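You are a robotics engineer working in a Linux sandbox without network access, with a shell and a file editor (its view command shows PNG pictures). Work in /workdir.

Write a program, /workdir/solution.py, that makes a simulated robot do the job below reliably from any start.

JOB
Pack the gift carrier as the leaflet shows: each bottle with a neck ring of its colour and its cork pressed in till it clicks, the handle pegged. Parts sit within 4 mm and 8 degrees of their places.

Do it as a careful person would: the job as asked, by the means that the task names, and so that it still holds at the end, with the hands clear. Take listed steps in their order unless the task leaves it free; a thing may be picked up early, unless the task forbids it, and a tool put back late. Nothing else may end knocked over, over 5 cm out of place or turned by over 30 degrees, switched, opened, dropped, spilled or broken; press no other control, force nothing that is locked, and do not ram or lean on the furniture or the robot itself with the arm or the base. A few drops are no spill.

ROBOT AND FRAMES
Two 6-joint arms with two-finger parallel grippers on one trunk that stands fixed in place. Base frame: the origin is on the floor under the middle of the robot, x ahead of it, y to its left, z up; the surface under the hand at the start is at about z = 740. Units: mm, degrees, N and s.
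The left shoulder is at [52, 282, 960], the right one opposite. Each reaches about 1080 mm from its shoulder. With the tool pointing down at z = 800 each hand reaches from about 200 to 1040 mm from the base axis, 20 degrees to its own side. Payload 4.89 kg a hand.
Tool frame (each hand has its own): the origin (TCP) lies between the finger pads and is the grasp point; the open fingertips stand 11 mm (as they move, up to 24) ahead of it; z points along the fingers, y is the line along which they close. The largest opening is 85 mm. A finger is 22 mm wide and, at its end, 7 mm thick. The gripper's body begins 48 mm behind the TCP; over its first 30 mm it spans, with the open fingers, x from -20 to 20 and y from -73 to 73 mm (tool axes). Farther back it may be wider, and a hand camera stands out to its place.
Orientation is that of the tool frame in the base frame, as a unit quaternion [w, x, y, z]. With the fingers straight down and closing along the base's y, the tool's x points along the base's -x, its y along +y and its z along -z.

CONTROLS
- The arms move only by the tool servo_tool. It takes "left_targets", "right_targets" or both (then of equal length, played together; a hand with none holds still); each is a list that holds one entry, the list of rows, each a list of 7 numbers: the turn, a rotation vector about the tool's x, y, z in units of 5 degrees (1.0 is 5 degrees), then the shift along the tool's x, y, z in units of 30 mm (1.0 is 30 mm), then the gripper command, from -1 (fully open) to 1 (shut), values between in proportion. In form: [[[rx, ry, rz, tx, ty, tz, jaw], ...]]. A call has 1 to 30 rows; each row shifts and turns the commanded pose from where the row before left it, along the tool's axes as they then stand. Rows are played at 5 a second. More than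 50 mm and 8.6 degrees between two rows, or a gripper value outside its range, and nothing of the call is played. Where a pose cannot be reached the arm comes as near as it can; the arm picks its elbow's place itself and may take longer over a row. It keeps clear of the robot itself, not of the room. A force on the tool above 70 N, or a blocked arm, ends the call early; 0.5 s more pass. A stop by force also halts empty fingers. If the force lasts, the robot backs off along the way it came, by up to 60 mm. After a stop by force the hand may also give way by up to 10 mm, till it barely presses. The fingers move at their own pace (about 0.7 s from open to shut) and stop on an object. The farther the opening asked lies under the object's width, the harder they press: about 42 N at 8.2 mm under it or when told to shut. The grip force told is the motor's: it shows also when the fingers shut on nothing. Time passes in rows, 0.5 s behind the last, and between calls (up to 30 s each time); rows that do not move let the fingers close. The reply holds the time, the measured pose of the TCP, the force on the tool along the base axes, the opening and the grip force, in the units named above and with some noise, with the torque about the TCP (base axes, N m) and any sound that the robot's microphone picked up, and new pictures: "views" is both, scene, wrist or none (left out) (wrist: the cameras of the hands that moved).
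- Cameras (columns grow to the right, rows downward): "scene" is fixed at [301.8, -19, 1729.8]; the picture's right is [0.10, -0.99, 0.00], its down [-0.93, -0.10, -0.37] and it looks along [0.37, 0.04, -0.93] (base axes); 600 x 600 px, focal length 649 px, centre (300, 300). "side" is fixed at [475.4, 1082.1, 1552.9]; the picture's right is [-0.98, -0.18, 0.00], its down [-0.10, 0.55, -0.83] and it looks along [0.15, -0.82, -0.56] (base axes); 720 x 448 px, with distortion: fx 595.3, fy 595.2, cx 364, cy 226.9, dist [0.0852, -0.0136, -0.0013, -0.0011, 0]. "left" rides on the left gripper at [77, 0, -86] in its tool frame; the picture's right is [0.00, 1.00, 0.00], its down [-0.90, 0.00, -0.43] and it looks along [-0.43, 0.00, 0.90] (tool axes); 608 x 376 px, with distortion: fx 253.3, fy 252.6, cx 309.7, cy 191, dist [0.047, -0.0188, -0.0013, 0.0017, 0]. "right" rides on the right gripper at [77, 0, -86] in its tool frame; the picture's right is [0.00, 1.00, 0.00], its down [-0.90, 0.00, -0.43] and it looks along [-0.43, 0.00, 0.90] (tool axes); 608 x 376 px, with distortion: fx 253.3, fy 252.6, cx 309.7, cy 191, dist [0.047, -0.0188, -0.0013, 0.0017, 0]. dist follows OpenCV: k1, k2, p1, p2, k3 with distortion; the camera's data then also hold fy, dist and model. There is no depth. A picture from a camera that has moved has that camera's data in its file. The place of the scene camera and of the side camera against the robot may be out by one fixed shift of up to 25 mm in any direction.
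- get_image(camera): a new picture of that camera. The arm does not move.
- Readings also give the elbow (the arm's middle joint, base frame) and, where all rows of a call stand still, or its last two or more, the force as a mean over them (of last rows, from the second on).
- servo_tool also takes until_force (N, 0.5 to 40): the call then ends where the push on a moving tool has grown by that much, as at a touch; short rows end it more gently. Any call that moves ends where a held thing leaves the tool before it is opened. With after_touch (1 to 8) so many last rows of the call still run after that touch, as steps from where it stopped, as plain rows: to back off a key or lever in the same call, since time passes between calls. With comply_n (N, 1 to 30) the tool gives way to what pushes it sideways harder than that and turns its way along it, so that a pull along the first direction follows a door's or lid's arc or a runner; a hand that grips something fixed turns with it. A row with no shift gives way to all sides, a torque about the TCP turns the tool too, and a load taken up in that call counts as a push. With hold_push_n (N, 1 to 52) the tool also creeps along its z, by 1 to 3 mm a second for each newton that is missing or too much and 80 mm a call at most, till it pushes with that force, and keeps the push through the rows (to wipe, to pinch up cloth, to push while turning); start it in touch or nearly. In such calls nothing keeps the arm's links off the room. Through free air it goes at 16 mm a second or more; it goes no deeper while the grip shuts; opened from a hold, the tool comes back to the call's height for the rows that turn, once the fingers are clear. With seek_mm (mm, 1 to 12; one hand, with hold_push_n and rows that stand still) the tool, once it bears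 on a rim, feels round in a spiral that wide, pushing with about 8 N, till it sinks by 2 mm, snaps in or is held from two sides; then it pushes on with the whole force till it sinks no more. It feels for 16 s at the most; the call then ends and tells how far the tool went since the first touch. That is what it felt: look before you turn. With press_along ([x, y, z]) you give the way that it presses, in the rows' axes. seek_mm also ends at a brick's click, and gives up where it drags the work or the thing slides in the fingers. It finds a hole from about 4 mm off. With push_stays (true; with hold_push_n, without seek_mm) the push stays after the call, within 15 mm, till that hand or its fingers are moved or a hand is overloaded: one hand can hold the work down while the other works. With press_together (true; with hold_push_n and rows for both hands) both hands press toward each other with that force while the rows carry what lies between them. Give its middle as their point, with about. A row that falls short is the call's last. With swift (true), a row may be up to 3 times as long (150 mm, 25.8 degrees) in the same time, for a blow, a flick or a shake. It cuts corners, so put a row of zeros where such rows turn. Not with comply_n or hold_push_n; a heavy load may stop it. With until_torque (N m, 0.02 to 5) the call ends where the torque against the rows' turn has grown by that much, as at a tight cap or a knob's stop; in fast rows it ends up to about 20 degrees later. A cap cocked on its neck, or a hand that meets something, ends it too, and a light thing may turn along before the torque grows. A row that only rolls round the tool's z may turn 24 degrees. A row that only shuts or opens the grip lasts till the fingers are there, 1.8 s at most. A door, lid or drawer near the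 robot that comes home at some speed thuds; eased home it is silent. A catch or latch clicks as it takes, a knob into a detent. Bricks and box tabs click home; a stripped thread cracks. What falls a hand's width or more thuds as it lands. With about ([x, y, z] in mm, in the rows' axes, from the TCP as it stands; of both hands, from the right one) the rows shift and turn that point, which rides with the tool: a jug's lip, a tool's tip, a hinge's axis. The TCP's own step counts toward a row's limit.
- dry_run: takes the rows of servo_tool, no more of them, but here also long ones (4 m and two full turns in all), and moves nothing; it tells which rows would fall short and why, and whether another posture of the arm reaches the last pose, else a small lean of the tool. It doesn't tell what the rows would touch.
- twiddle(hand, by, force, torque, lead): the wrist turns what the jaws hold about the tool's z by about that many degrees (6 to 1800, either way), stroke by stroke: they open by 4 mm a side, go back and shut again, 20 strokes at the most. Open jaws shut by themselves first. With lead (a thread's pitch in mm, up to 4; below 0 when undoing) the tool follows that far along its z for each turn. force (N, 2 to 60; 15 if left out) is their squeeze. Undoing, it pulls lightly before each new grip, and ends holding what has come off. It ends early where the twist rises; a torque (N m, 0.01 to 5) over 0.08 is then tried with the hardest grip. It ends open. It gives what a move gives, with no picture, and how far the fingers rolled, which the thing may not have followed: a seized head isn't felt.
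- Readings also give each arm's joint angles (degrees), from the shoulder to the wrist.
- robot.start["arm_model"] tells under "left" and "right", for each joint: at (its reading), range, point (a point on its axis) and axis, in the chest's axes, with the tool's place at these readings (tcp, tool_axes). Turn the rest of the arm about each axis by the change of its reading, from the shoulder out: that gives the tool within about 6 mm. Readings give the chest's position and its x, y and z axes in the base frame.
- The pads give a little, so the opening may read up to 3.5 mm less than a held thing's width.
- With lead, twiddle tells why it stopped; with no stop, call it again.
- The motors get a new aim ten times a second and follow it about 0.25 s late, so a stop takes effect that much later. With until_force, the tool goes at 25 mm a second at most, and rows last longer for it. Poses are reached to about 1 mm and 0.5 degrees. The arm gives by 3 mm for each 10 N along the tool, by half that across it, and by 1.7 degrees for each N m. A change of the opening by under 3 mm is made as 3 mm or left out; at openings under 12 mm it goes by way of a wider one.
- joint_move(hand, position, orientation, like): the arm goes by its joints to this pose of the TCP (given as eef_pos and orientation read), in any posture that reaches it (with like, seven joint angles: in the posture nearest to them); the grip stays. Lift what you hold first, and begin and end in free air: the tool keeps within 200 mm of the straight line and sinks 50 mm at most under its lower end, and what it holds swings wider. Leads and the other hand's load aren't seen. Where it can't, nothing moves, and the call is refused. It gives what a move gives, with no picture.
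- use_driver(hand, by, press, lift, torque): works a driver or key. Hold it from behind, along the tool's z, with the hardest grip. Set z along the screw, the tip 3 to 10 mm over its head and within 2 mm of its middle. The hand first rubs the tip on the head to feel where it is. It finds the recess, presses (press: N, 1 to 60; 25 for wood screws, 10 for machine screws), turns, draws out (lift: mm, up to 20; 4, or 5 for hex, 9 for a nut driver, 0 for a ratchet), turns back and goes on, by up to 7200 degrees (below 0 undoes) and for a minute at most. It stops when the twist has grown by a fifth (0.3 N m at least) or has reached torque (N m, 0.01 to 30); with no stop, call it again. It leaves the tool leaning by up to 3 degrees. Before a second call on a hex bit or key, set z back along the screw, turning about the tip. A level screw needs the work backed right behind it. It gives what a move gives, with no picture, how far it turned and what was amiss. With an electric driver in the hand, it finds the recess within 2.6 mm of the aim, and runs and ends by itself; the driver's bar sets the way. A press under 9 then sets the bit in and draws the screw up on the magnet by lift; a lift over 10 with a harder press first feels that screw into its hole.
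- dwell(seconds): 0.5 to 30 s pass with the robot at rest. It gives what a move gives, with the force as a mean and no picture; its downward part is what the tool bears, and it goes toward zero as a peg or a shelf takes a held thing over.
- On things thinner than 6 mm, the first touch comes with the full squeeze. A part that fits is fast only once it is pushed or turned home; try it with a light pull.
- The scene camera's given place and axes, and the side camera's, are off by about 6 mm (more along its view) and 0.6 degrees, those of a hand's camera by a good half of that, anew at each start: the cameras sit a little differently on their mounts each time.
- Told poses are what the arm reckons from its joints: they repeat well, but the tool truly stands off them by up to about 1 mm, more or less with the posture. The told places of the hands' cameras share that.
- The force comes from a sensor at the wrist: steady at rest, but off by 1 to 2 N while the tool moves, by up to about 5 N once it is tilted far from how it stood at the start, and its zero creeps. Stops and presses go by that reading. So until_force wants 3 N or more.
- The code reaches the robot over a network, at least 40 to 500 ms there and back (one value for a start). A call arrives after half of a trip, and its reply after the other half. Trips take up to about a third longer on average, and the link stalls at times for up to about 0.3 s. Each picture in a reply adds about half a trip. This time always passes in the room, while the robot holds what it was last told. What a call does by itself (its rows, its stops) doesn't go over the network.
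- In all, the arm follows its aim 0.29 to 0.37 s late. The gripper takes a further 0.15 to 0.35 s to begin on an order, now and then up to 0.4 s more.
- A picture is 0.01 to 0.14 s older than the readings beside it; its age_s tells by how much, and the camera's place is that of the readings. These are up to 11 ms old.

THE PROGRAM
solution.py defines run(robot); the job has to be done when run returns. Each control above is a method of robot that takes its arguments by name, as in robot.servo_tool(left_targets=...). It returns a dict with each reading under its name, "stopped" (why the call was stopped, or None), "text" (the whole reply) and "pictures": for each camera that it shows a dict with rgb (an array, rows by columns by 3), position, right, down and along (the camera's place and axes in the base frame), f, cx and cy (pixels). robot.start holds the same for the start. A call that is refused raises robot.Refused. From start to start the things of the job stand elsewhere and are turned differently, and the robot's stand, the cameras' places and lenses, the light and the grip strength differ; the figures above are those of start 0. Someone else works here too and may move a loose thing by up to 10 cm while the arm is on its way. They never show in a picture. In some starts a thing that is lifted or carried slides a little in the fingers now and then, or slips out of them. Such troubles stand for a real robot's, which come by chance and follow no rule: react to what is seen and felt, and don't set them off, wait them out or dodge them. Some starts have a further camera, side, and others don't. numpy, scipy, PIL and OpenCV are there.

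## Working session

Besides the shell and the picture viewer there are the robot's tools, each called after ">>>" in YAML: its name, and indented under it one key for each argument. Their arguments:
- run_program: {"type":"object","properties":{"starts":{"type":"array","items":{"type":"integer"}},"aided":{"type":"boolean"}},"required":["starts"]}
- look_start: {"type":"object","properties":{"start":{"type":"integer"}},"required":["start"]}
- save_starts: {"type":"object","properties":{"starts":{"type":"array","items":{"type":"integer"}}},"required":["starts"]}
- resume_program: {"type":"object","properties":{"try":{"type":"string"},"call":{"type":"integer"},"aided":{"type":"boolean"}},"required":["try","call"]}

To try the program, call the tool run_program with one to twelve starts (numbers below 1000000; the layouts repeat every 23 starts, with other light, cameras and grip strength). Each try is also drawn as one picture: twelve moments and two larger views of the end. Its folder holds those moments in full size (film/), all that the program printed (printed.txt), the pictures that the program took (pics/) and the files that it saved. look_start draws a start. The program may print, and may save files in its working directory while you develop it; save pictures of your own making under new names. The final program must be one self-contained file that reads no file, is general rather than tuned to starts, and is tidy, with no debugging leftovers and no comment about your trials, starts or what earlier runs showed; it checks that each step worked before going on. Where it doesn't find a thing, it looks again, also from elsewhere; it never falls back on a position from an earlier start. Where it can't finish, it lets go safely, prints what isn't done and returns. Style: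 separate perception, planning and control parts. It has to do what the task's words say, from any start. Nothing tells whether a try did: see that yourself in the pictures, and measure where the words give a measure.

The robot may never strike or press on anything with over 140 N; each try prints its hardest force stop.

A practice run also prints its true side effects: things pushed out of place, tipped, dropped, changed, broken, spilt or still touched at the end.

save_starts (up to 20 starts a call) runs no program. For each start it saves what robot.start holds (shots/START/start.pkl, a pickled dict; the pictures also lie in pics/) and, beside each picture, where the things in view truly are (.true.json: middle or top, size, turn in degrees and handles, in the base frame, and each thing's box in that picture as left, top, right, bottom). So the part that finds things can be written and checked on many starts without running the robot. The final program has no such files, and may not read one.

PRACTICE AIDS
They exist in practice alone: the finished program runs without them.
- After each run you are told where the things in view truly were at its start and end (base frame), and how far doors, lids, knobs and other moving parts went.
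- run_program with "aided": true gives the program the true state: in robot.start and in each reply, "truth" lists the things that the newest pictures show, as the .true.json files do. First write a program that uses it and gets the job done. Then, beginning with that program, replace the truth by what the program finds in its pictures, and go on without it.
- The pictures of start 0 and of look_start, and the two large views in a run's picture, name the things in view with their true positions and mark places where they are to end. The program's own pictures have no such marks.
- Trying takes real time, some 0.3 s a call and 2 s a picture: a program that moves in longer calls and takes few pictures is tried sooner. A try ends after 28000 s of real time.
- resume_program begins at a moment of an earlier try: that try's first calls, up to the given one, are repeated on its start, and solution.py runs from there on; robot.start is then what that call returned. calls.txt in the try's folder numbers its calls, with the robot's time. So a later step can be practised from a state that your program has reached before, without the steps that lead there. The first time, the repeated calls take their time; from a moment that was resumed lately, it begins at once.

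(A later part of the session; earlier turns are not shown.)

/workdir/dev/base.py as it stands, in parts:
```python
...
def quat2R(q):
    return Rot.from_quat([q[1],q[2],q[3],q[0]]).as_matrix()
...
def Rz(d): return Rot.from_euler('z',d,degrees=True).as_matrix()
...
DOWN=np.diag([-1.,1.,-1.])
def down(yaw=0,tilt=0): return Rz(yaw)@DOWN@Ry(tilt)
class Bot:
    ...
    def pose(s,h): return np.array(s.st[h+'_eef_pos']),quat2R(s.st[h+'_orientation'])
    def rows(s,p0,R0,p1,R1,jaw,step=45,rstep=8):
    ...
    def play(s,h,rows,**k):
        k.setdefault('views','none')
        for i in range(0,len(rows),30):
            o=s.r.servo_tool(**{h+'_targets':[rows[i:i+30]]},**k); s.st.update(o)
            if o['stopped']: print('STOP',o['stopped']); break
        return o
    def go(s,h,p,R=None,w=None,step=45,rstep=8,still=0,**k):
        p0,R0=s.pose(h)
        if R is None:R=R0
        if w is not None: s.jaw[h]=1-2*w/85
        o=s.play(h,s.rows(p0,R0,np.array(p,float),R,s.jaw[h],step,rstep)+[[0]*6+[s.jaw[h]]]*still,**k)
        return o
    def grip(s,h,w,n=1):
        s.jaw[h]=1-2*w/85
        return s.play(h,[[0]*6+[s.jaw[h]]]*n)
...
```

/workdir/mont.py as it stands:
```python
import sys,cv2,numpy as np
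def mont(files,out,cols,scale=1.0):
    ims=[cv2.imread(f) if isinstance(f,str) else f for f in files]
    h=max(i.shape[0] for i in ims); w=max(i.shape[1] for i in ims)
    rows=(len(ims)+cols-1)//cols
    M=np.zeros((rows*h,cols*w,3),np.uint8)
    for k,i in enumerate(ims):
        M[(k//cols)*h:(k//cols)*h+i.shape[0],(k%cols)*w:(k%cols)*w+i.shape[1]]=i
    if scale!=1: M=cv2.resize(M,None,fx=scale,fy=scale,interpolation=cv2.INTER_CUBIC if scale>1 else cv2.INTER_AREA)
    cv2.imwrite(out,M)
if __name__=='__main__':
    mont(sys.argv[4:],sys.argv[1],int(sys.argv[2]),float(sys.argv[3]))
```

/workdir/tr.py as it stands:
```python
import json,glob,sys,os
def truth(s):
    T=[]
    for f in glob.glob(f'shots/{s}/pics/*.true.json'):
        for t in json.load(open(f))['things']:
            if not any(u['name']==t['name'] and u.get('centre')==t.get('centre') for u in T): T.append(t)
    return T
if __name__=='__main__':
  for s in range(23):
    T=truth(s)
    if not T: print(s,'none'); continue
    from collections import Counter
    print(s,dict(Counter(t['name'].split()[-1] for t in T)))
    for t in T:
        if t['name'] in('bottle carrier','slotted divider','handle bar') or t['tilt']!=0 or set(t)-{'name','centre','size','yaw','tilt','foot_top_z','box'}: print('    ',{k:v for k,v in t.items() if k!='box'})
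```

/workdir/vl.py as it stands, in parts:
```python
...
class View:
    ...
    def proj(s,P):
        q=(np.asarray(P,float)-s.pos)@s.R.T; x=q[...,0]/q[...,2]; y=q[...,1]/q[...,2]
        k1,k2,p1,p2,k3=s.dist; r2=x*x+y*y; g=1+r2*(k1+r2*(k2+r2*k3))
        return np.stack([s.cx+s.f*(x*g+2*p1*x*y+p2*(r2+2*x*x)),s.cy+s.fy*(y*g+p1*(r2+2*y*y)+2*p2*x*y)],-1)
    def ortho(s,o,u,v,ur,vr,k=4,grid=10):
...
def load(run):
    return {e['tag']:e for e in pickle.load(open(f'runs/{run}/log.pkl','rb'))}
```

View /workdir/v/a.png

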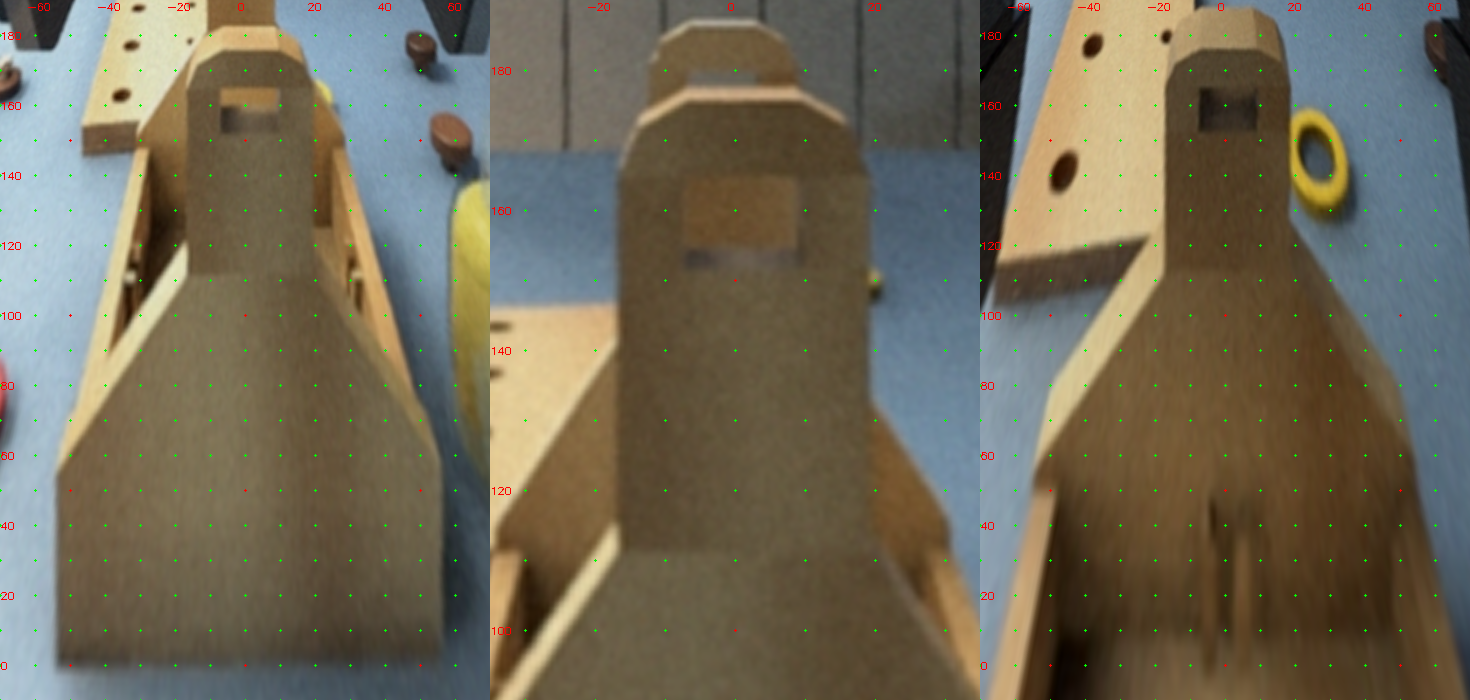

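View /workdir/v/b.png

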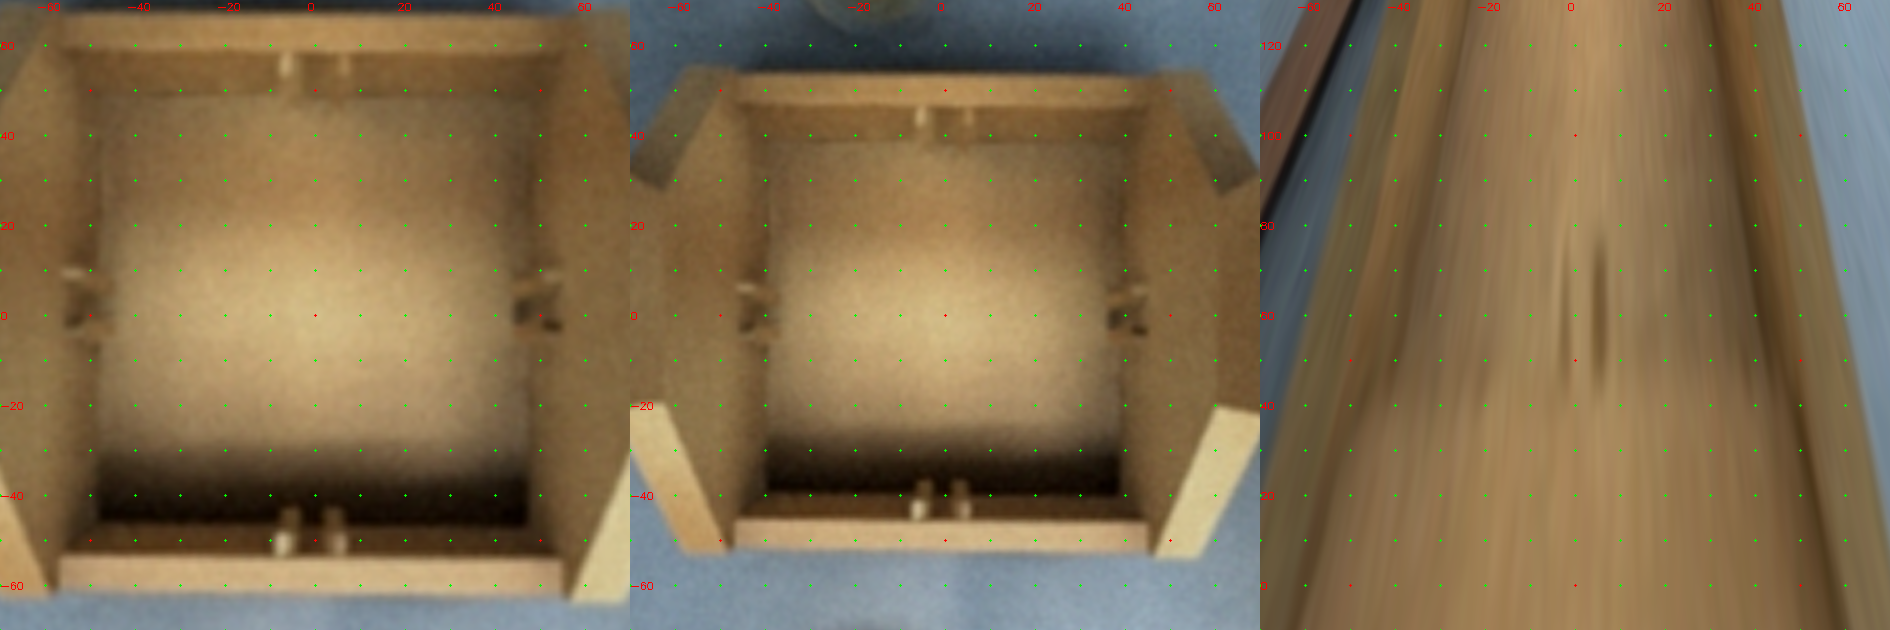

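```bash
cd /workdir; cat > t1.py <<'E'
from vl import *
L=load('004_start0'); L.update({k+'_':v for k,v in load('003_start0').items()})
L3=pickle.load(open('runs/003_start0/log.pkl','rb'))
ez=np.array([0,0,1.])
def face(tag,c,ur,vr,k,grid=5):
    v=View(L[tag]['pic']) if isinstance(tag,str) else View(tag); d=np.array(c)-v.pos; d[2]=0; d/=np.linalg.norm(d); u=np.cross(d,ez)
    return v.ortho(c,u,ez,ur,vr,k,grid)
o=[face('small1',[527,16,740],(-18,18),(-8,42),8),face('small2',[527,16,740],(-18,18),(-8,42),8),face('small1',[526,-35,740],(-22,22),(-12,38),8),face('small3',[838,18,740],(-22,22),(-8,42),8),face('small3',[905,-105,740],(-18,18),(-8,42),8)]
mont(o,'v/a.png',5)
R=Rz(-88); ex,ey,_=R.T
o=[View(L3[8]['pic']).ortho(np.array([567,283,740.])-2.5*ey,ex,ez,(-60,60),(-10,70),5),
View(L['carrier side_']['pic']).ortho(np.array([793,227,752.]),Rz(-163)[:,0],Rz(-163)[:,1],(30,90),(-20,20),10,5),
face('carrier side_',[444,125,740],(-40,40),(-10,130),2.9),
View(L['c0']['pic']).ortho(np.array([602,127,752.]),ex,ey,(-25,25),(-25,25),8,5),
face('ear2',[679,355,740],(-40,40),(-10,130),2.9),face(L3[8]['pic'],[679,355,740],(-40,40),(-10,130),2.9)]
mont(o,'v/b.png',3)
E
python3 t1.py
```

```text
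(no output)
```

View /workdir/v/a.png

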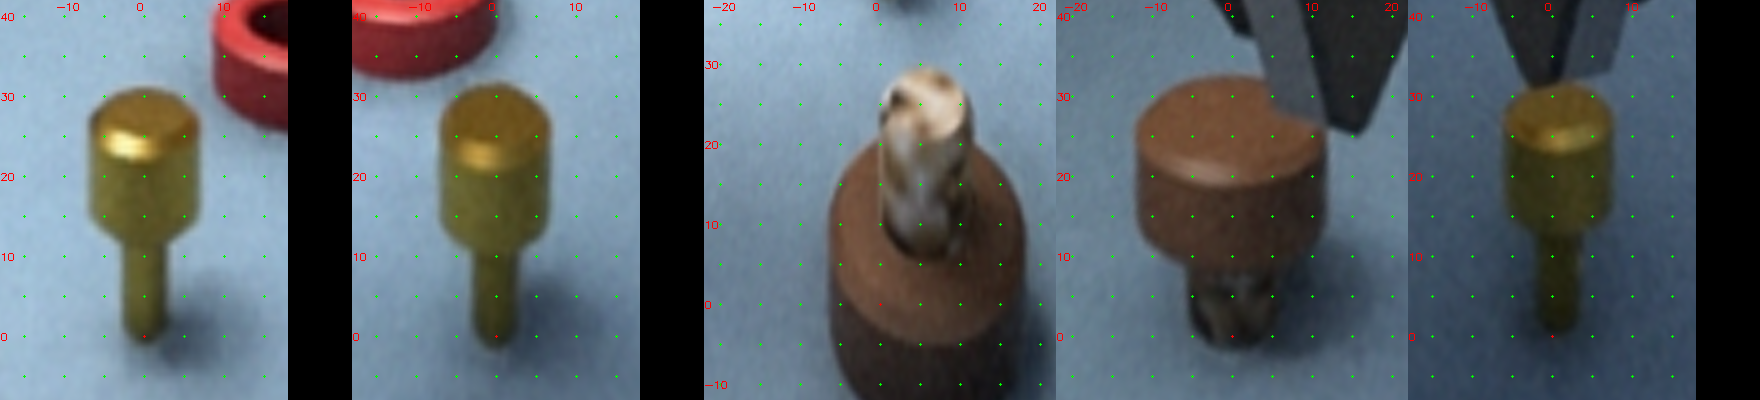

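View /workdir/v/b.png

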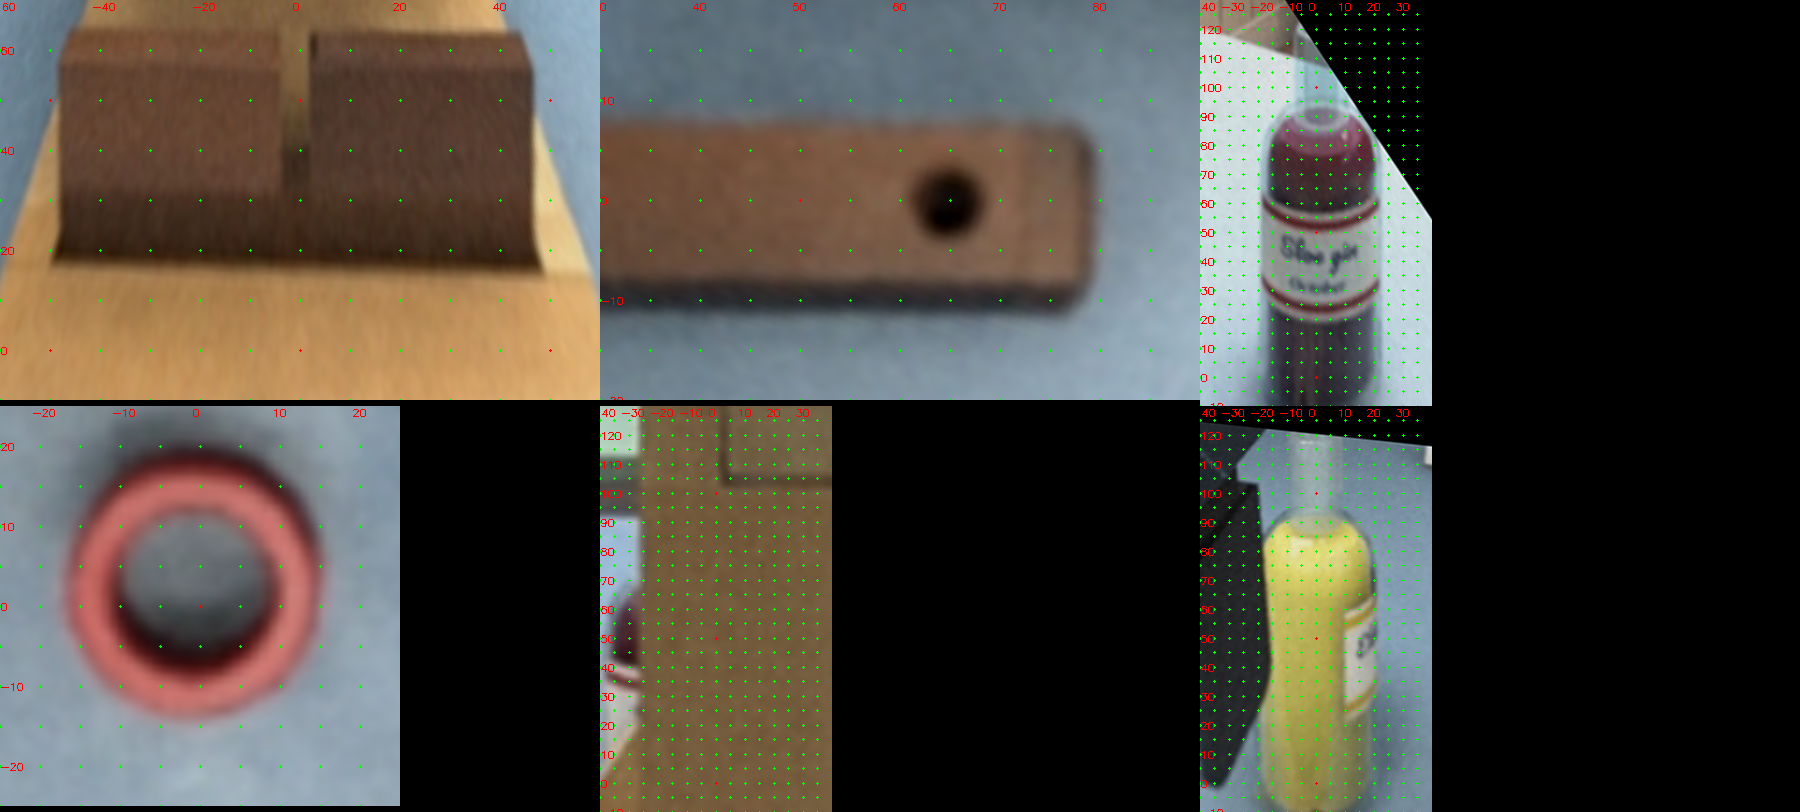

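```bash
cd /workdir; cat > dev/e3.py <<'E'
def run(robot):
    b=Bot(robot); h='left'
    def rep(tag,p,R):
        q,Q=b.pose(h); print(tag,b.st['time_s'],np.round(q-p,1),np.round(Rot.from_matrix(Q@R.T).as_rotvec(degrees=True),2),b.st[h+'_ft_force'],b.st[h+'_ft_torque'])
    for p,R in [(np.array([700,200,1000.]),down(0)),(np.array([800,100,960.]),down(60,20))]:
        b.go(h,p,R); rep('first',p,R)
        for i in range(2): b.grip(h,85,1); rep(' still',p,R)
        for i in range(3): b.go(h,p,R); rep(' again',p,R)
        for d in (0.3,0.6,1.0,2.0,1.0,0.0):
            b.go(h,p+[d,d,d],R); rep(' step %.1f'%d,p+d,R)
        b.go(h,p+[0,0,-40],R,step=10); rep(' down',p+[0,0,-40],R)
        b.go(h,p+[0,0,-60],R,step=2,until_force=4); rep(' down guarded',p+[0,0,-60],R)
    print(robot.dry_run(left_targets=[[[0,0,0,-12,0,0,-1]]])['text'])
    o=robot.dwell(seconds=0.5); print(o.keys())
    o=robot.servo_tool(left_targets=[[[0,0,0,0,0,0,-1]]],views='wrist'); print(o.keys(),o['pictures'].keys(),o['time_s'])
    print({k:v for k,v in o['pictures']['left'].items() if k!='rgb'},o['left_eef_pos'],o['left_orientation'])
E
cat dev/base.py dev/e3.py > solution.py
python3 - <<'E'
import pickle,numpy as np
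from tr import truth
np.set_printoptions(precision=1,suppress=True,linewidth=200)
for s in [0,1,2,3,4,5,7,13]:
    d=pickle.load(open(f'shots/{s}/start.pkl','rb'))
    print(s,d['chest position'],d['left_eef_pos'],d['left_orientation'],d['right_eef_pos'],d['left_gripper_width'],d['arm_model']['left']['point'][0],list(d['pictures']),d['pictures']['left']['f'],d['pictures']['left']['rgb'].shape,d['pictures']['scene']['position'],d['pictures']['scene']['f'])
for s in range(23):
    T=truth(s)
    if not T: continue
    f=lambda t:(int(np.hypot(t['centre'][0]-60,t['centre'][1]-420)),int(np.hypot(t['centre'][0]-60,t['centre'][1]+420)))
    print(s,'carrier',f(T[0]),[(t['name'].split()[-1][:4],f(t)) for t in T[1:] if (f(t)[0]>900 if f(T[0])[0]<f(T[0])[1] else f(t)[1]>900)])
E
```

```text
0 [0.1, -0.0, 960.1] [640.3, 252.9, 1104.1] [0.001, 0.0, 1.0, 0.0] [547.1, -259.1, 1081.0] 85.3 [60.0, 420.0, 0.0] ['scene', 'right', 'left', 'side'] 253.3 (376, 608, 3) [ 301.8  -19.  1729.8] 649.2
1 [-0.0, -0.1, 960.0] [558.8, 312.2, 1115.3] [0.0, 0.0, 1.0, 0.0] [535.2, -165.2, 1062.0] 85.3 [60.0, 420.0, 0.0] ['scene', 'right', 'left', 'side'] 253.3 (376, 608, 3) [ 564.7  162.7 1745. ] 694.8
2 [-0.0, 0.1, 960.0] [519.6, 321.8, 1033.1] [0.0, 0.0, 1.0, 0.0] [600.0, -164.9, 1071.0] 85.1 [60.0, 420.0, 0.0] ['scene', 'right', 'left', 'side'] 253.3 (376, 608, 3) [ 481.8  139.3 1802.4] 647.6
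3 [0.1, -0.1, 960.0] [691.7, 318.1, 1027.4] [-0.001, 0.0, 1.0, 0.0] [529.9, -183.2, 1020.0] 85.2 [60.0, 420.0, 0.0] ['scene', 'right', 'left', 'side'] 253.3 (376, 608, 3) [ 539.8 -142.2 1770.4] 602.1
4 [-0.2, -0.1, 960.0] [472.3, 45.5, 1102.6] [0.001, 0.0, 1.0, 0.0] [600.0, -370.2, 1034.5] 85.1 [60.0, 420.0, 0.0] ['scene', 'right', 'left', 'side'] 253.3 (376, 608, 3) [ 498.5   52.9 1787.9] 562.9
5 [0.2, 0.1, 959.8] [531.5, 177.3, 1064.9] [-0.001, 0.001, 1.0, 0.0] [606.6, -352.1, 1083.7] 85.2 [60.0, 420.0, 0.0] ['scene', 'right', 'left', 'side'] 253.3 (376, 608, 3) [ 500.6  107.1 1806.5] 611.7
7 [-0.0, 0.0, 960.0] [640.3, 396.7, 1027.5] [0.0, 0.0, 1.0, 0.0] [525.4, -196.0, 1054.3] 85.2 [60.0, 420.0, 0.0] ['scene', 'right', 'left', 'side'] 253.3 (376, 608, 3) [ 535.1   26.5 1787.2] 607.2
13 [-0.2, -0.1, 960.1] [503.6, 329.7, 1027.2] [0.0, 0.0, 1.0, 0.0] [524.6, -196.6, 1090.3] 85.2 [60.0, 420.0, 0.0] ['scene', 'right', 'left', 'side'] 253.3 (376, 608, 3) [ 564.8   85.8 1810.4] 558.3
0 carrier (720, 838) [('ring', (986, 736)), ('peg', (994, 901))]
2 carrier (837, 972) [('bott', (998, 1092)), ('bar', (985, 956)), ('stop', (1044, 896)), ('stop', (919, 1094))]
3 carrier (777, 1021) [('bott', (916, 1190)), ('ring', (941, 815)), ('bott', (938, 1143)), ('stop', (978, 1081))]
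4 carrier (912, 881) [('divi', (719, 942)), ('divi', (759, 975)), ('bott', (787, 1083)), ('bott', (1057, 1015)), ('bott', (956, 1125)), ('peg', (838, 984)), ('stop', (922, 1031)), ('stop', (1138, 997))]
5 carrier (758, 828) [('ring', (1067, 768)), ('bott', (961, 1062)), ('bar', (1060, 999)), ('peg', (1026, 858)), ('stop', (958, 964))]
6 carrier (844, 849) [('bott', (961, 931)), ('ring', (1020, 932)), ('ring', (1110, 894)), ('bar', (1011, 831)), ('peg', (1049, 900))]
7 carrier (656, 773) [('ring', (912, 1112)), ('ring', (1025, 865)), ('ring', (1035, 929)), ('bar', (917, 1001)), ('stop', (979, 1069))]
8 carrier (853, 860) [('ring', (1086, 904)), ('ring', (1024, 827)), ('bar', (1001, 1013)), ('peg', (1033, 908)), ('peg', (967, 931)), ('stop', (971, 886)), ('stop', (1000, 848))]
9 carrier (866, 899) [('ring', (1048, 883)), ('ring', (963, 668)), ('bar', (935, 992)), ('peg', (1056, 989)), ('stop', (910, 741)), ('stop', (1178, 1056))]
10 carrier (885, 990) [('bott', (991, 994)), ('ring', (1065, 746)), ('bar', (1037, 902)), ('peg', (979, 936)), ('stop', (1066, 967))]
11 carrier (646, 714) [('bar', (924, 681))]
12 carrier (786, 876) [('bar', (1077, 942)), ('peg', (915, 921))]
16 carrier (808, 1013) [('bott', (948, 1096)), ('bar', (1007, 986)), ('stop', (946, 1039))]
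21 carrier (843, 907) [('ring', (1046, 896)), ('ring', (1014, 719)), ('ring', (1041, 966)), ('bar', (977, 839)), ('peg', (973, 1011))]
22 carrier (834, 937) [('ring', (1013, 975)), ('bott', (902, 1172)), ('ring', (974, 1029)), ('bar', (1094, 940)), ('peg', (943, 911))]
```

>>> run_program:
  starts: [0]

```text
start 0: the program ran to its end; ended at 33 s after 31 calls; force stops 0; side effects: none; picture: runs/005_start0/film.png
truly, at the start (base frame, mm): bottle carrier middle [710.0, 109.0, 828.0], turned -91.0 degrees; slotted divider middle [567.0, 283.0, 772.0], turned -88.0 degrees; slotted divider middle [611.0, 285.0, 772.0], turned -88.0 degrees; small sloe gin bottle middle [444.0, 125.0, 800.0], turned 120.0 degrees; neck ring middle [554.0, 72.0, 746.0], turned 163.0 degrees; small sloe gin bottle middle [674.0, 267.0, 800.0], turned 6.0 degrees; neck ring middle [602.0, 127.0, 746.0], turned -97.0 degrees; small elderflower bottle middle [679.0, 355.0, 800.0], turned 24.0 degrees; neck ring middle [758.0, -23.0, 746.0], turned -81.0 degrees; small elderflower bottle middle [809.0, 126.0, 800.0], turned 90.0 degrees; neck ring middle [778.0, -256.0, 746.0], turned -109.0 degrees; handle bar middle [793.0, 227.0, 746.0], turned -163.0 degrees; brass peg middle [905.0, -105.0, 754.0], turned -73.0 degrees; brass peg middle [527.0, 16.0, 754.0], turned -99.0 degrees; cork stopper middle [838.0, 18.0, 753.0], turned -101.0 degrees; cork stopper middle [479.0, 200.0, 753.0], turned -5.0 degrees
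truly, at the end (base frame, mm): bottle carrier middle [710.0, 109.0, 828.0], turned -91.0 degrees; slotted divider middle [567.0, 283.0, 772.0], turned -88.0 degrees; slotted divider middle [611.0, 285.0, 772.0], turned -88.0 degrees; small sloe gin bottle middle [444.0, 125.0, 800.0], turned 120.0 degrees; neck ring middle [554.0, 72.0, 746.0], turned 163.0 degrees; small sloe gin bottle middle [674.0, 267.0, 800.0], turned 6.0 degrees; neck ring middle [602.0, 127.0, 746.0], turned -97.0 degrees; small elderflower bottle middle [679.0, 355.0, 800.0], turned 24.0 degrees; neck ring middle [758.0, -23.0, 746.0], turned -81.0 degrees; small elderflower bottle middle [809.0, 126.0, 800.0], turned 90.0 degrees; neck ring middle [778.0, -256.0, 746.0], turned -109.0 degrees; handle bar middle [793.0, 227.0, 746.0], turned -163.0 degrees; brass peg middle [905.0, -105.0, 754.0], turned -73.0 degrees; brass peg middle [527.0, 16.0, 754.0], turned -99.0 degrees; cork stopper middle [838.0, 18.0, 753.0], turned -101.0 degrees; cork stopper middle [479.0, 200.0, 753.0], turned -5.0 degrees
0.1  0.5] [ 0.19 -0.05  0.3 ] [0.7, -0.1, 0.1] [0.02, 0.08, 0.0]
 again 20.8 [ 0.2 -0.6  0.2] [-0.28 -0.11 -0.27] [0.6, -0.3, 0.0] [0.03, 0.06, -0.01]
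 again 21.7 [-0.1  0.1 -0.9] [ 0.18 -0.03  0.36] [0.9, -0.6, 0.7] [0.1, 0.09, -0.02]
 step 0.3 22.6 [-0.4 -0.1  0.8] [ 0.24 -0.07 -0.22] [0.5, -0.3, 0.1] [0.03, 0.03, 0.0]
 step 0.6 23.4 [ 0.2 -0.2 -0.6] [-0.28 -0.11 -0.27] [0.8, -0.6, 0.1] [0.09, 0.09, -0.03]
 step 1.0 24.3 [-0.1  0.4  0. ] [-0.23 -0.03  0.24] [0.8, -0.7, 0.2] [0.1, 0.08, -0.03]
 step 2.0 25.3 [0.2 0.2 0.4] [ 0.19 -0.05  0.3 ] [0.8, -0.3, 0.1] [0.03, 0.08, -0.01]
 step 1.0 26.1 [0.2 0.2 0.6] [ 0.19  0.03 -0.23] [0.7, -0.3, -0.2] [0.05, 0.07, -0.02]
 step 0.0 27.0 [ 0.4 -0.7 -0.9] [-0.06  0.02 -0.2 ] [0.9, -0.3, 0.3] [0.05, 0.08, -0.02]
 down 28.4 [-0.7  0.4  0.3] [-0.28  0.07  0.23] [1.2, -0.4, 0.6] [0.08, 0.13, -0.03]
 down guarded 31.4 [ 0.2 -0.2  0.9] [0.29 0.01 0.29] [0.9, -0.5, 0.5] [0.1, 0.09, -0.02]
left hand would fall short: row 1 (row 1: joint 3 at its end (1 is at the shoulder); short by 62.0 mm and 0.0 degrees; no clear posture reaches the last pose from here; it does with the tool turned by [-14.0, -24.0, 10.0] degrees about the base axes)
dict_keys(['stopped', 'text', 'time_s', 'left_eef_pos', 'left_orientation', 'left_ft_force', 'left_mean force', 'left_ft_torque', 'left_gripper_width', 'left_finger_force', 'left_joint angles', 'left_elbow', 'right_eef_pos', 'right_orientation', 'right_ft_force', 'right_mean force', 'right_ft_torque', 'right_gripper_width', 'right_finger_force', 'right_joint angles', 'right_elbow', 'chest position', 'chest axes', 'pictures'])
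dict_keys(['stopped', 'text', 'time_s', 'left_eef_pos', 'left_orientation', 'left_ft_force', 'left_mean force', 'left_ft_torque', 'left_gripper_width', 'left_finger_force', 'left_joint angles', 'left_elbow', 'right_eef_pos', 'right_orientation', 'right_ft_force', 'right_mean force', 'right_ft_torque', 'right_gripper_width', 'right_finger_force', 'right_joint angles', 'right_elbow', "left joints allow a turn about the tool's z of", 'chest position', 'chest axes', 'pictures']) dict_keys(['left']) 33.4
{'position': array([ 779.5,   62.2, 1006.8]), 'right': array([-0.8684,  0.4959,  0.0043]), 'down': array([0.494 , 0.8641, 0.097 ]), 'along': array([ 0.0444,  0.0864, -0.9952]), 'f': 253.3, 'cx': 309.7, 'cy': 191.0, 'fy': 252.6, 'dist': array([ 0.047 , -0.0188, -0.0013,  0.0017,  0.    ]), 'model': 'radial', 'age_s': 0.099} [800.2, 99.8, 901.0] [-0.149, -0.495, 0.852, -0.085]
```

```bash
cd /workdir; head -18 runs/005_start0/printed.txt
```

```text
first 1.3 [-0.6 -0.1  0. ] [0.11 0.   0.  ] [0.2, 0.1, 0.3] [-0.04, 0.03, 0.01]
 still 2.2 [-0.3  0.2 -0.5] [ 0.   -0.11  0.  ] [0.0, 0.1, -0.1] [-0.03, 0.0, 0.0]
 still 3.0 [-0.3  0.2 -0.5] [ 0.   -0.11  0.  ] [0.4, 0.1, -0.1] [-0.04, 0.06, 0.0]
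 again 3.9 [0.6 0.7 0.4] [ 0.   -0.11  0.  ] [0.3, -0.1, -0.2] [0.0, 0.05, 0.01]
 again 4.7 [-0.2 -0.5  0.4] [-0.11  0.46  0.  ] [0.4, 0.5, 0.2] [-0.07, 0.07, 0.01]
 again 5.6 [-0.4 -0.7 -0.6] [ 0.   -0.11  0.  ] [0.4, 0.0, 0.0] [0.0, 0.06, 0.02]
 step 0.3 6.5 [0.4 0.4 0. ] [ 0.   -0.11  0.  ] [0.5, 0.2, -0.1] [-0.03, 0.07, 0.0]
 step 0.6 7.3 [ 0.1  0.1 -0.3] [ 0.   -0.11  0.  ] [0.7, 0.2, -0.1] [-0.03, 0.1, 0.0]
 step 1.0 8.2 [-0.3  0.5  0.5] [ 0.   -0.11  0.  ] [0.6, 0.3, -0.3] [-0.06, 0.09, 0.01]
 step 2.0 9.1 [ 0.5 -0.6 -0.4] [ 0.   -0.11  0.  ] [0.8, 0.2, -0.1] [-0.05, 0.11, 0.02]
 step 1.0 9.9 [-0.6  0.3  0.4] [-0.11  0.34  0.  ] [0.2, 0.3, -0.2] [-0.04, 0.02, 0.0]
 step 0.0 10.8 [0.6 0.1 0.2] [ 0.   -0.11  0.  ] [0.3, 0.3, -0.6] [-0.04, 0.04, -0.01]
 down 12.5 [-0.2 -0.1 -0.2] [ 0.   -0.11  0.  ] [0.2, 0.1, 0.3] [0.0, 0.02, 0.02]
 down guarded 15.1 [-0.2  0.   0.2] [ 0.   -0.11  0.  ] [0.4, -0.1, 0.4] [0.01, 0.05, 0.02]
first 17.4 [-0.3 -0.1 -1.2] [ 0.26  0.62 -0.17] [0.6, -0.2, 0.4] [0.02, 0.07, -0.01]
 still 18.2 [-0.1  0.2 -1.6] [ 0.15  0.55 -0.25] [0.7, -0.3, 0.2] [0.05, 0.07, 0.0]
 still 19.1 [-0.2  0.2 -1.5] [ 0.15  0.55 -0.25] [0.8, -0.3, 0.1] [0.04, 0.09, -0.02]
 again 20.0 [-0.1  0.1  0.5] [ 0.19 -0.05  0.3 ] [0.7, -0.1, 0.1] [0.02, 0.08, 0.0]
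```

```bash
cd /workdir; cat > dev/e4.py <<'E'
def run(robot):
    b=Bot(robot); h='left'; rng=np.random.default_rng(0); rec=[]
    p,R=b.pose(h); R=down(0)
    def step(p1,R1,tag,**k):
        nonlocal p,R
        b.play(h,b.rows(p,R,p1,R1,-1,**k)); p,R=p1,R1
        o=robot.dwell(seconds=0.5)
        rec.append((tag,p,R,dict(b.st),o))
    P0=np.array([720,200,1020.])
    for i in range(14): step(P0+rng.uniform(-60,60,3),down(rng.uniform(-40,40),rng.uniform(-15,15)),'big')
    step(P0,down(0),'big')
    for i in range(14): step(p+[0.2,0,0],R,'x+')
    for i in range(8): step(p-[0.2,0,0],R,'x-')
    for i in range(10): step(p,Rz(0.1)@R,'yaw+')
    for i in range(8): step(p-[0,0,2],R,'z-')
    for i in range(8): step(p-[0,2,0],R,'y-')
    pickle.dump(rec,open('rec.pkl','wb'))
E
cat dev/base.py dev/e4.py > solution.py
```

```text
(no output)
```

>>> run_program:
  starts: [0]

```text
start 0: the program ran to its end; ended at 132 s after 126 calls; force stops 0; side effects: none; picture: runs/006_start0/film.png
truly, at the start (base frame, mm): bottle carrier middle [710.0, 109.0, 828.0], turned -91.0 degrees; slotted divider middle [567.0, 283.0, 772.0], turned -88.0 degrees; slotted divider middle [611.0, 285.0, 772.0], turned -88.0 degrees; small sloe gin bottle middle [444.0, 125.0, 800.0], turned 120.0 degrees; neck ring middle [554.0, 72.0, 746.0], turned 163.0 degrees; small sloe gin bottle middle [674.0, 267.0, 800.0], turned 6.0 degrees; neck ring middle [602.0, 127.0, 746.0], turned -97.0 degrees; small elderflower bottle middle [679.0, 355.0, 800.0], turned 24.0 degrees; neck ring middle [758.0, -23.0, 746.0], turned -81.0 degrees; small elderflower bottle middle [809.0, 126.0, 800.0], turned 90.0 degrees; neck ring middle [778.0, -256.0, 746.0],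 turned -109.0 degrees; handle bar middle [793.0, 227.0, 746.0], turned -163.0 degrees; brass peg middle [905.0, -105.0, 754.0], turned -73.0 degrees; brass peg middle [527.0, 16.0, 754.0], turned -99.0 degrees; cork stopper middle [838.0, 18.0, 753.0], turned -101.0 degrees; cork stopper middle [479.0, 200.0, 753.0], turned -5.0 degrees
truly, at the end (base frame, mm): bottle carrier middle [710.0, 109.0, 828.0], turned -91.0 degrees; slotted divider middle [567.0, 283.0, 772.0], turned -88.0 degrees; slotted divider middle [611.0, 285.0, 772.0], turned -88.0 degrees; small sloe gin bottle middle [444.0, 125.0, 800.0], turned 120.0 degrees; neck ring middle [554.0, 72.0, 746.0], turned 163.0 degrees; small sloe gin bottle middle [674.0, 267.0, 800.0], turned 6.0 degrees; neck ring middle [602.0, 127.0, 746.0], turned -97.0 degrees; small elderflower bottle middle [679.0, 355.0, 800.0], turned 24.0 degrees; neck ring middle [758.0, -23.0, 746.0], turned -81.0 degrees; small elderflower bottle middle [809.0, 126.0, 800.0], turned 90.0 degrees; neck ring middle [778.0, -256.0, 746.0], turned -109.0 degrees; handle bar middle [793.0, 227.0, 746.0], turned -163.0 degrees; brass peg middle [905.0, -105.0, 754.0], turned -73.0 degrees; brass peg middle [527.0, 16.0, 754.0], turned -99.0 degrees; cork stopper middle [838.0, 18.0, 753.0], turned -101.0 degrees; cork stopper middle [479.0, 200.0, 753.0], turned -5.0 degrees
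```

```bash
cd /workdir; cat > t1.py <<'E'
from vl import *
np.set_printoptions(precision=2,suppress=True,linewidth=200)
for tag,p,R,st,o in pickle.load(open('runs/006_start0/rec.pkl','rb')):
    f=lambda s:(np.array(s['left_eef_pos'])-p,Rot.from_matrix(quat2R(s['left_orientation'])@R.T).as_rotvec(degrees=True))
    print(tag,*f(o),np.round(f(st)[0]-f(o)[0],1))
E
python3 t1.py
```

```text
big [-0.04  0.53  0.98] [-0.01 -0.04  0.24] [0. 0. 0.]
big [ 0.57  0.   -0.34] [-0.07 -0.18 -0.13] [-0.1  0.1 -0.2]
big [0.4  0.57 0.61] [-0.03  0.02 -0.06] [-0.2 -0.3  0.2]
big [-0.08 -0.08  0.12] [ 0.08 -0.12 -0.07] [ 0.  -0.4  0.1]
big [ 0.3  -0.11  0.33] [0.13 0.01 0.05] [-0.2 -0.1 -0.1]
big [ 0.26  0.33 -0.  ] [ 0.14 -0.1   0.1 ] [-0.1  0.5 -0.1]
big [0.79 0.43 0.29] [ 0.09  0.18 -0.11] [ 0.  -0.2  0.2]
big [0.67 0.7  0.06] [-0.18 -0.23 -0.04] [-0.2  0.3 -0.1]
big [ 0.12  0.38 -0.02] [ 0.11 -0.22  0.1 ] [ 0.3 -0.2  0.1]
big [0.37 0.64 0.22] [ 0.14  0.04 -0.11] [-0.2  0.   0.2]
big [0.65 0.48 0.22] [-0.11  0.02 -0.11] [ 0.3  0.  -0.5]
big [0.27 0.36 0.24] [-0.21  0.16 -0.06] [-0.4  0.   0.2]
big [0.15 0.08 0.01] [-0.11 -0.05 -0.  ] [ 0.4 -0.3  0. ]
big [0.16 0.16 0.15] [ 0.17 -0.17  0.08] [ 0.4  0.3 -0.1]
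big [ 0.3 -0.3  0. ] [0. 0. 0.] [ 0.   0.1 -0.1]
x+ [ 0.1 -0.3  0. ] [0. 0. 0.] [0. 0. 0.]
x+ [1.1 0.1 0. ] [0. 0. 0.] [0.  0.  0.1]
x+ [0.9 0.1 0. ] [0. 0. 0.] [0. 0. 0.]
x+ [0.7 0.1 0. ] [0. 0. 0.] [0. 0. 0.]
x+ [0.5 0.1 0. ] [0. 0. 0.] [0. 0. 0.]
x+ [0.3 0.1 0. ] [0. 0. 0.] [0. 0. 0.]
x+ [ 1.  -0.2 -0.1] [0. 0. 0.] [0.  0.  0.1]
x+ [ 0.8 -0.2 -0.1] [0. 0. 0.] [0. 0. 0.]
x+ [ 0.6 -0.2 -0.1] [0. 0. 0.] [0. 0. 0.]
x+ [ 0.4 -0.2 -0.1] [0. 0. 0.] [0. 0. 0.]
x+ [ 0.2 -0.2 -0.1] [0. 0. 0.] [0. 0. 0.]
x+ [0.8 0.1 0.1] [0. 0. 0.] [0. 0. 0.]
x+ [0.6 0.1 0.1] [0. 0. 0.] [ 0.   0.  -0.1]
x+ [0.4 0.1 0. ] [0. 0. 0.] [0.  0.  0.1]
x- [0.6 0.1 0. ] [0. 0. 0.] [0.  0.  0.1]
x- [0.8 0.1 0. ] [0. 0. 0.] [0. 0. 0.]
x- [1.  0.1 0. ] [0. 0. 0.] [0. 0. 0.]
x- [ 0.2  0.1 -0.1] [0. 0. 0.] [-0.1 -0.1  0.1]
x- [0.4 0.1 0. ] [0. 0. 0.] [ 0.   0.  -0.1]
x- [0.6 0.1 0. ] [0. 0. 0.] [0. 0. 0.]
x- [0.8 0.  0. ] [0. 0. 0.] [0.  0.1 0. ]
x- [1.  0.1 0. ] [0. 0. 0.] [ 0.  -0.1  0. ]
yaw+ [1.  0.1 0. ] [ 0.   0.  -0.1] [ 0.  -0.1  0. ]
yaw+ [1. 0. 0.] [ 0.   0.  -0.2] [0.  0.1 0. ]
yaw+ [ 0.3 -0.1  0.1] [0.   0.   0.16] [-0.1  0.  -0.1]
yaw+ [ 0.3 -0.1  0.1] [0.   0.   0.06] [0. 0. 0.]
yaw+ [ 0.3 -0.1  0.1] [ 0.    0.   -0.04] [0. 0. 0.]
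yaw+ [ 0.3 -0.1  0.1] [ 0.    0.   -0.14] [0. 0. 0.]
yaw+ [ 0.3 -0.1  0.1] [ 0.    0.   -0.24] [0. 0. 0.]
yaw+ [ 0.2 -0.1  0.1] [0.   0.   0.23] [0.1 0.  0. ]
yaw+ [ 0.2 -0.1  0.1] [0.   0.   0.13] [0. 0. 0.]
yaw+ [ 0.3 -0.1  0.1] [0.   0.   0.03] [0. 0. 0.]
z- [-0.  -0.3  0.1] [0.   0.   0.03] [ 0.   0.  -0.1]
z- [ 0.8 -0.2  0.1] [0.   0.   0.03] [ 0.  -0.1  0.1]
z- [ 0.6 -0.1  0.3] [0.   0.   0.03] [ 0.   0.  -0.1]
z- [ 0.7 -0.4  0.1] [0.   0.   0.03] [0. 0. 0.]
z- [0.8 0.  0.1] [0.   0.   0.03] [ 0.   0.  -0.1]
z- [ 0.7 -0.2  0.1] [0.   0.   0.03] [ 0.   0.  -0.1]
z- [ 0.8 -0.2  0.2] [0.   0.   0.03] [-0.1  0.  -0.1]
z- [ 0.6 -0.2  0.3] [0.   0.   0.03] [ 0.1  0.  -0.2]
y- [0.8 0.7 0.4] [0.   0.   0.03] [ 0.  -0.1 -0.1]
y- [1.1 0.9 0.3] [0.   0.   0.03] [-0.1 -0.1 -0.1]
y- [0.1 0.7 0.3] [0.   0.   0.03] [ 0.  -0.1  0. ]
y- [0.3 0.7 0.2] [0.   0.   0.03] [ 0.  -0.1 -0.1]
y- [0.7 0.6 0.5] [0.   0.   0.03] [ 0.  -0.1 -0.2]
y- [0.8 0.6 0.3] [0.   0.   0.03] [ 0.   0.  -0.1]
y- [0.9 0.7 0.3] [0.   0.   0.03] [ 0.  -0.1  0. ]
y- [1.1 0.7 0.4] [0.   0.   0.03] [ 0.1 -0.1  0. ]
```

```bash
cd /workdir; cat > t1.py <<'E'
from vl import *
np.set_printoptions(precision=2,suppress=True,linewidth=200)
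rec=pickle.load(open('runs/006_start0/rec.pkl','rb'))
for tag,p,R,st,o in rec[:15]:
    print(p,o['left_eef_pos'],st['left_eef_pos'],Rot.from_matrix(R@DOWN.T).as_rotvec(degrees=True),Rot.from_matrix(quat2R(o['left_orientation'])@DOWN.T).as_rotvec(degrees=True))
E
python3 t1.py
```

```text
[736.44 172.37 964.92] [736.4, 172.9, 965.9] [736.4, 172.9, 965.9] [  3.17   9.04 -38.59] [  3.16   9.   -38.35]
[ 769.53  212.8  1047.54] [770.1, 212.8, 1047.2] [770.0, 212.9, 1047.0] [-0.4  13.05  3.47] [-0.46 12.87  3.33]
[ 757.9   140.33 1062.89] [758.3, 140.9, 1063.5] [758.1, 140.6, 1063.7] [  2.24   6.64 -37.27] [  2.22   6.65 -37.33]
[ 681.08  243.58 1024.98] [681.0, 243.5, 1025.1] [681.0, 243.1, 1025.2] [ -0.32  -2.3  -16.02] [ -0.23  -2.41 -16.1 ]
[ 663.4   154.91 1040.47] [663.7, 154.8, 1040.8] [663.5, 154.7, 1040.7] [-0.36  3.45 11.77] [-0.23  3.45 11.83]
[ 706.04  259.67 1077.7 ] [706.3, 260.0, 1077.7] [706.2, 260.5, 1077.6] [-0.58  4.49 14.84] [-0.46  4.37 14.94]
[742.61 186.67 976.21] [743.4, 187.1, 976.5] [743.4, 186.9, 976.7] [-0.12  0.75 17.72] [ 0.    0.92 17.61]
[ 697.23  198.3  1066.74] [697.9, 199.0, 1066.8] [697.7, 199.3, 1066.7] [ 1.29 -4.13 34.71] [ 1.05 -4.31 34.68]
[ 728.58  178.62 1031.32] [728.7, 179.0, 1031.3] [729.0, 178.8, 1031.4] [ -0.37  -3.24 -12.96] [ -0.23  -3.45 -12.87]
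[ 766.83  167.26 1034.78] [767.2, 167.9, 1035.0] [767.0, 167.9, 1035.2] [  2.9    9.7  -33.19] [  3.03   9.78 -33.29]
[ 754.45  168.72 1065.18] [755.1, 169.2, 1065.4] [755.4, 169.2, 1064.9] [ -1.52  -4.76 -35.29] [ -1.63  -4.77 -35.4 ]
[ 678.03  194.04 1055.56] [678.3, 194.4, 1055.8] [677.9, 194.4, 1056.0] [ -2.53 -13.28 -21.45] [ -2.77 -13.17 -21.48]
[708.55 163.82 970.89] [708.7, 163.9, 970.9] [709.1, 163.6, 970.9] [ 0.34 -6.03  6.42] [ 0.23 -6.08  6.42]
[ 740.64  163.94 1073.05] [740.8, 164.1, 1073.2] [741.2, 164.4, 1073.1] [ -1.11 -11.8  -10.75] [ -0.92 -11.96 -10.69]
[ 720.  200. 1020.] [720.3, 199.7, 1020.0] [720.3, 199.8, 1019.9] [0. 0. 0.] [0. 0. 0.]
```

```bash
cd /workdir; cat > t1.py <<'E'
from vl import *
L=load('004_start0')
o=[]
def tipz(w): 
    y=37-(85.4-w)/2; return 11+np.sqrt(57.5**2-y*y)-44
for w in (85,20):
    pic=L['own%d'%w]['pic']; v=View(pic); print(v.pos,v.R)
    p=np.array([600.5,100,999.9]); R=down(90); print(R.T@(v.pos-p), v.R@R)
    k=4; im=cv2.resize(pic['rgb'][200:376,120:500,::-1],None,fx=k,fy=k,interpolation=cv2.INTER_CUBIC)
    im=cv2.LUT(im,(255*(np.arange(256)/255)**.6).astype(np.uint8))
    for s in (-1,1):
        for x in (-11,11):
            for y in (w/2,w/2+7):
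                for z in (tipz(w),tipz(w)-37.5):
                    u=v.proj(p+R@[x,s*y,z]); cv2.circle(im,(int((u[0]-120+.5)*k),int((u[1]-200+.5)*k)),2,(0,0,255),-1)
    o.append(im[:560])
mont(o,'v/a.png',1)
E
python3 t1.py
```

```text
[ 600.8   23.2 1084.9] [[-1.000e+00  2.300e-03  1.700e-03]
 [ 2.800e-03  9.037e-01  4.281e-01]
 [-5.000e-04  4.281e-01 -9.037e-01]]
[ 76.8  -0.3 -85. ] [[-2.300e-03  1.000e+00 -1.700e-03]
 [-9.037e-01 -2.800e-03 -4.281e-01]
 [-4.281e-01  5.000e-04  9.037e-01]]
[ 600.9   23.2 1084.8] [[-1.000e+00  2.200e-03  1.800e-03]
 [ 2.800e-03  9.037e-01  4.282e-01]
 [-6.000e-04  4.282e-01 -9.037e-01]]
[ 76.8  -0.4 -84.9] [[-2.200e-03  1.000e+00 -1.800e-03]
 [-9.037e-01 -2.800e-03 -4.282e-01]
 [-4.282e-01  6.000e-04  9.037e-01]]
```

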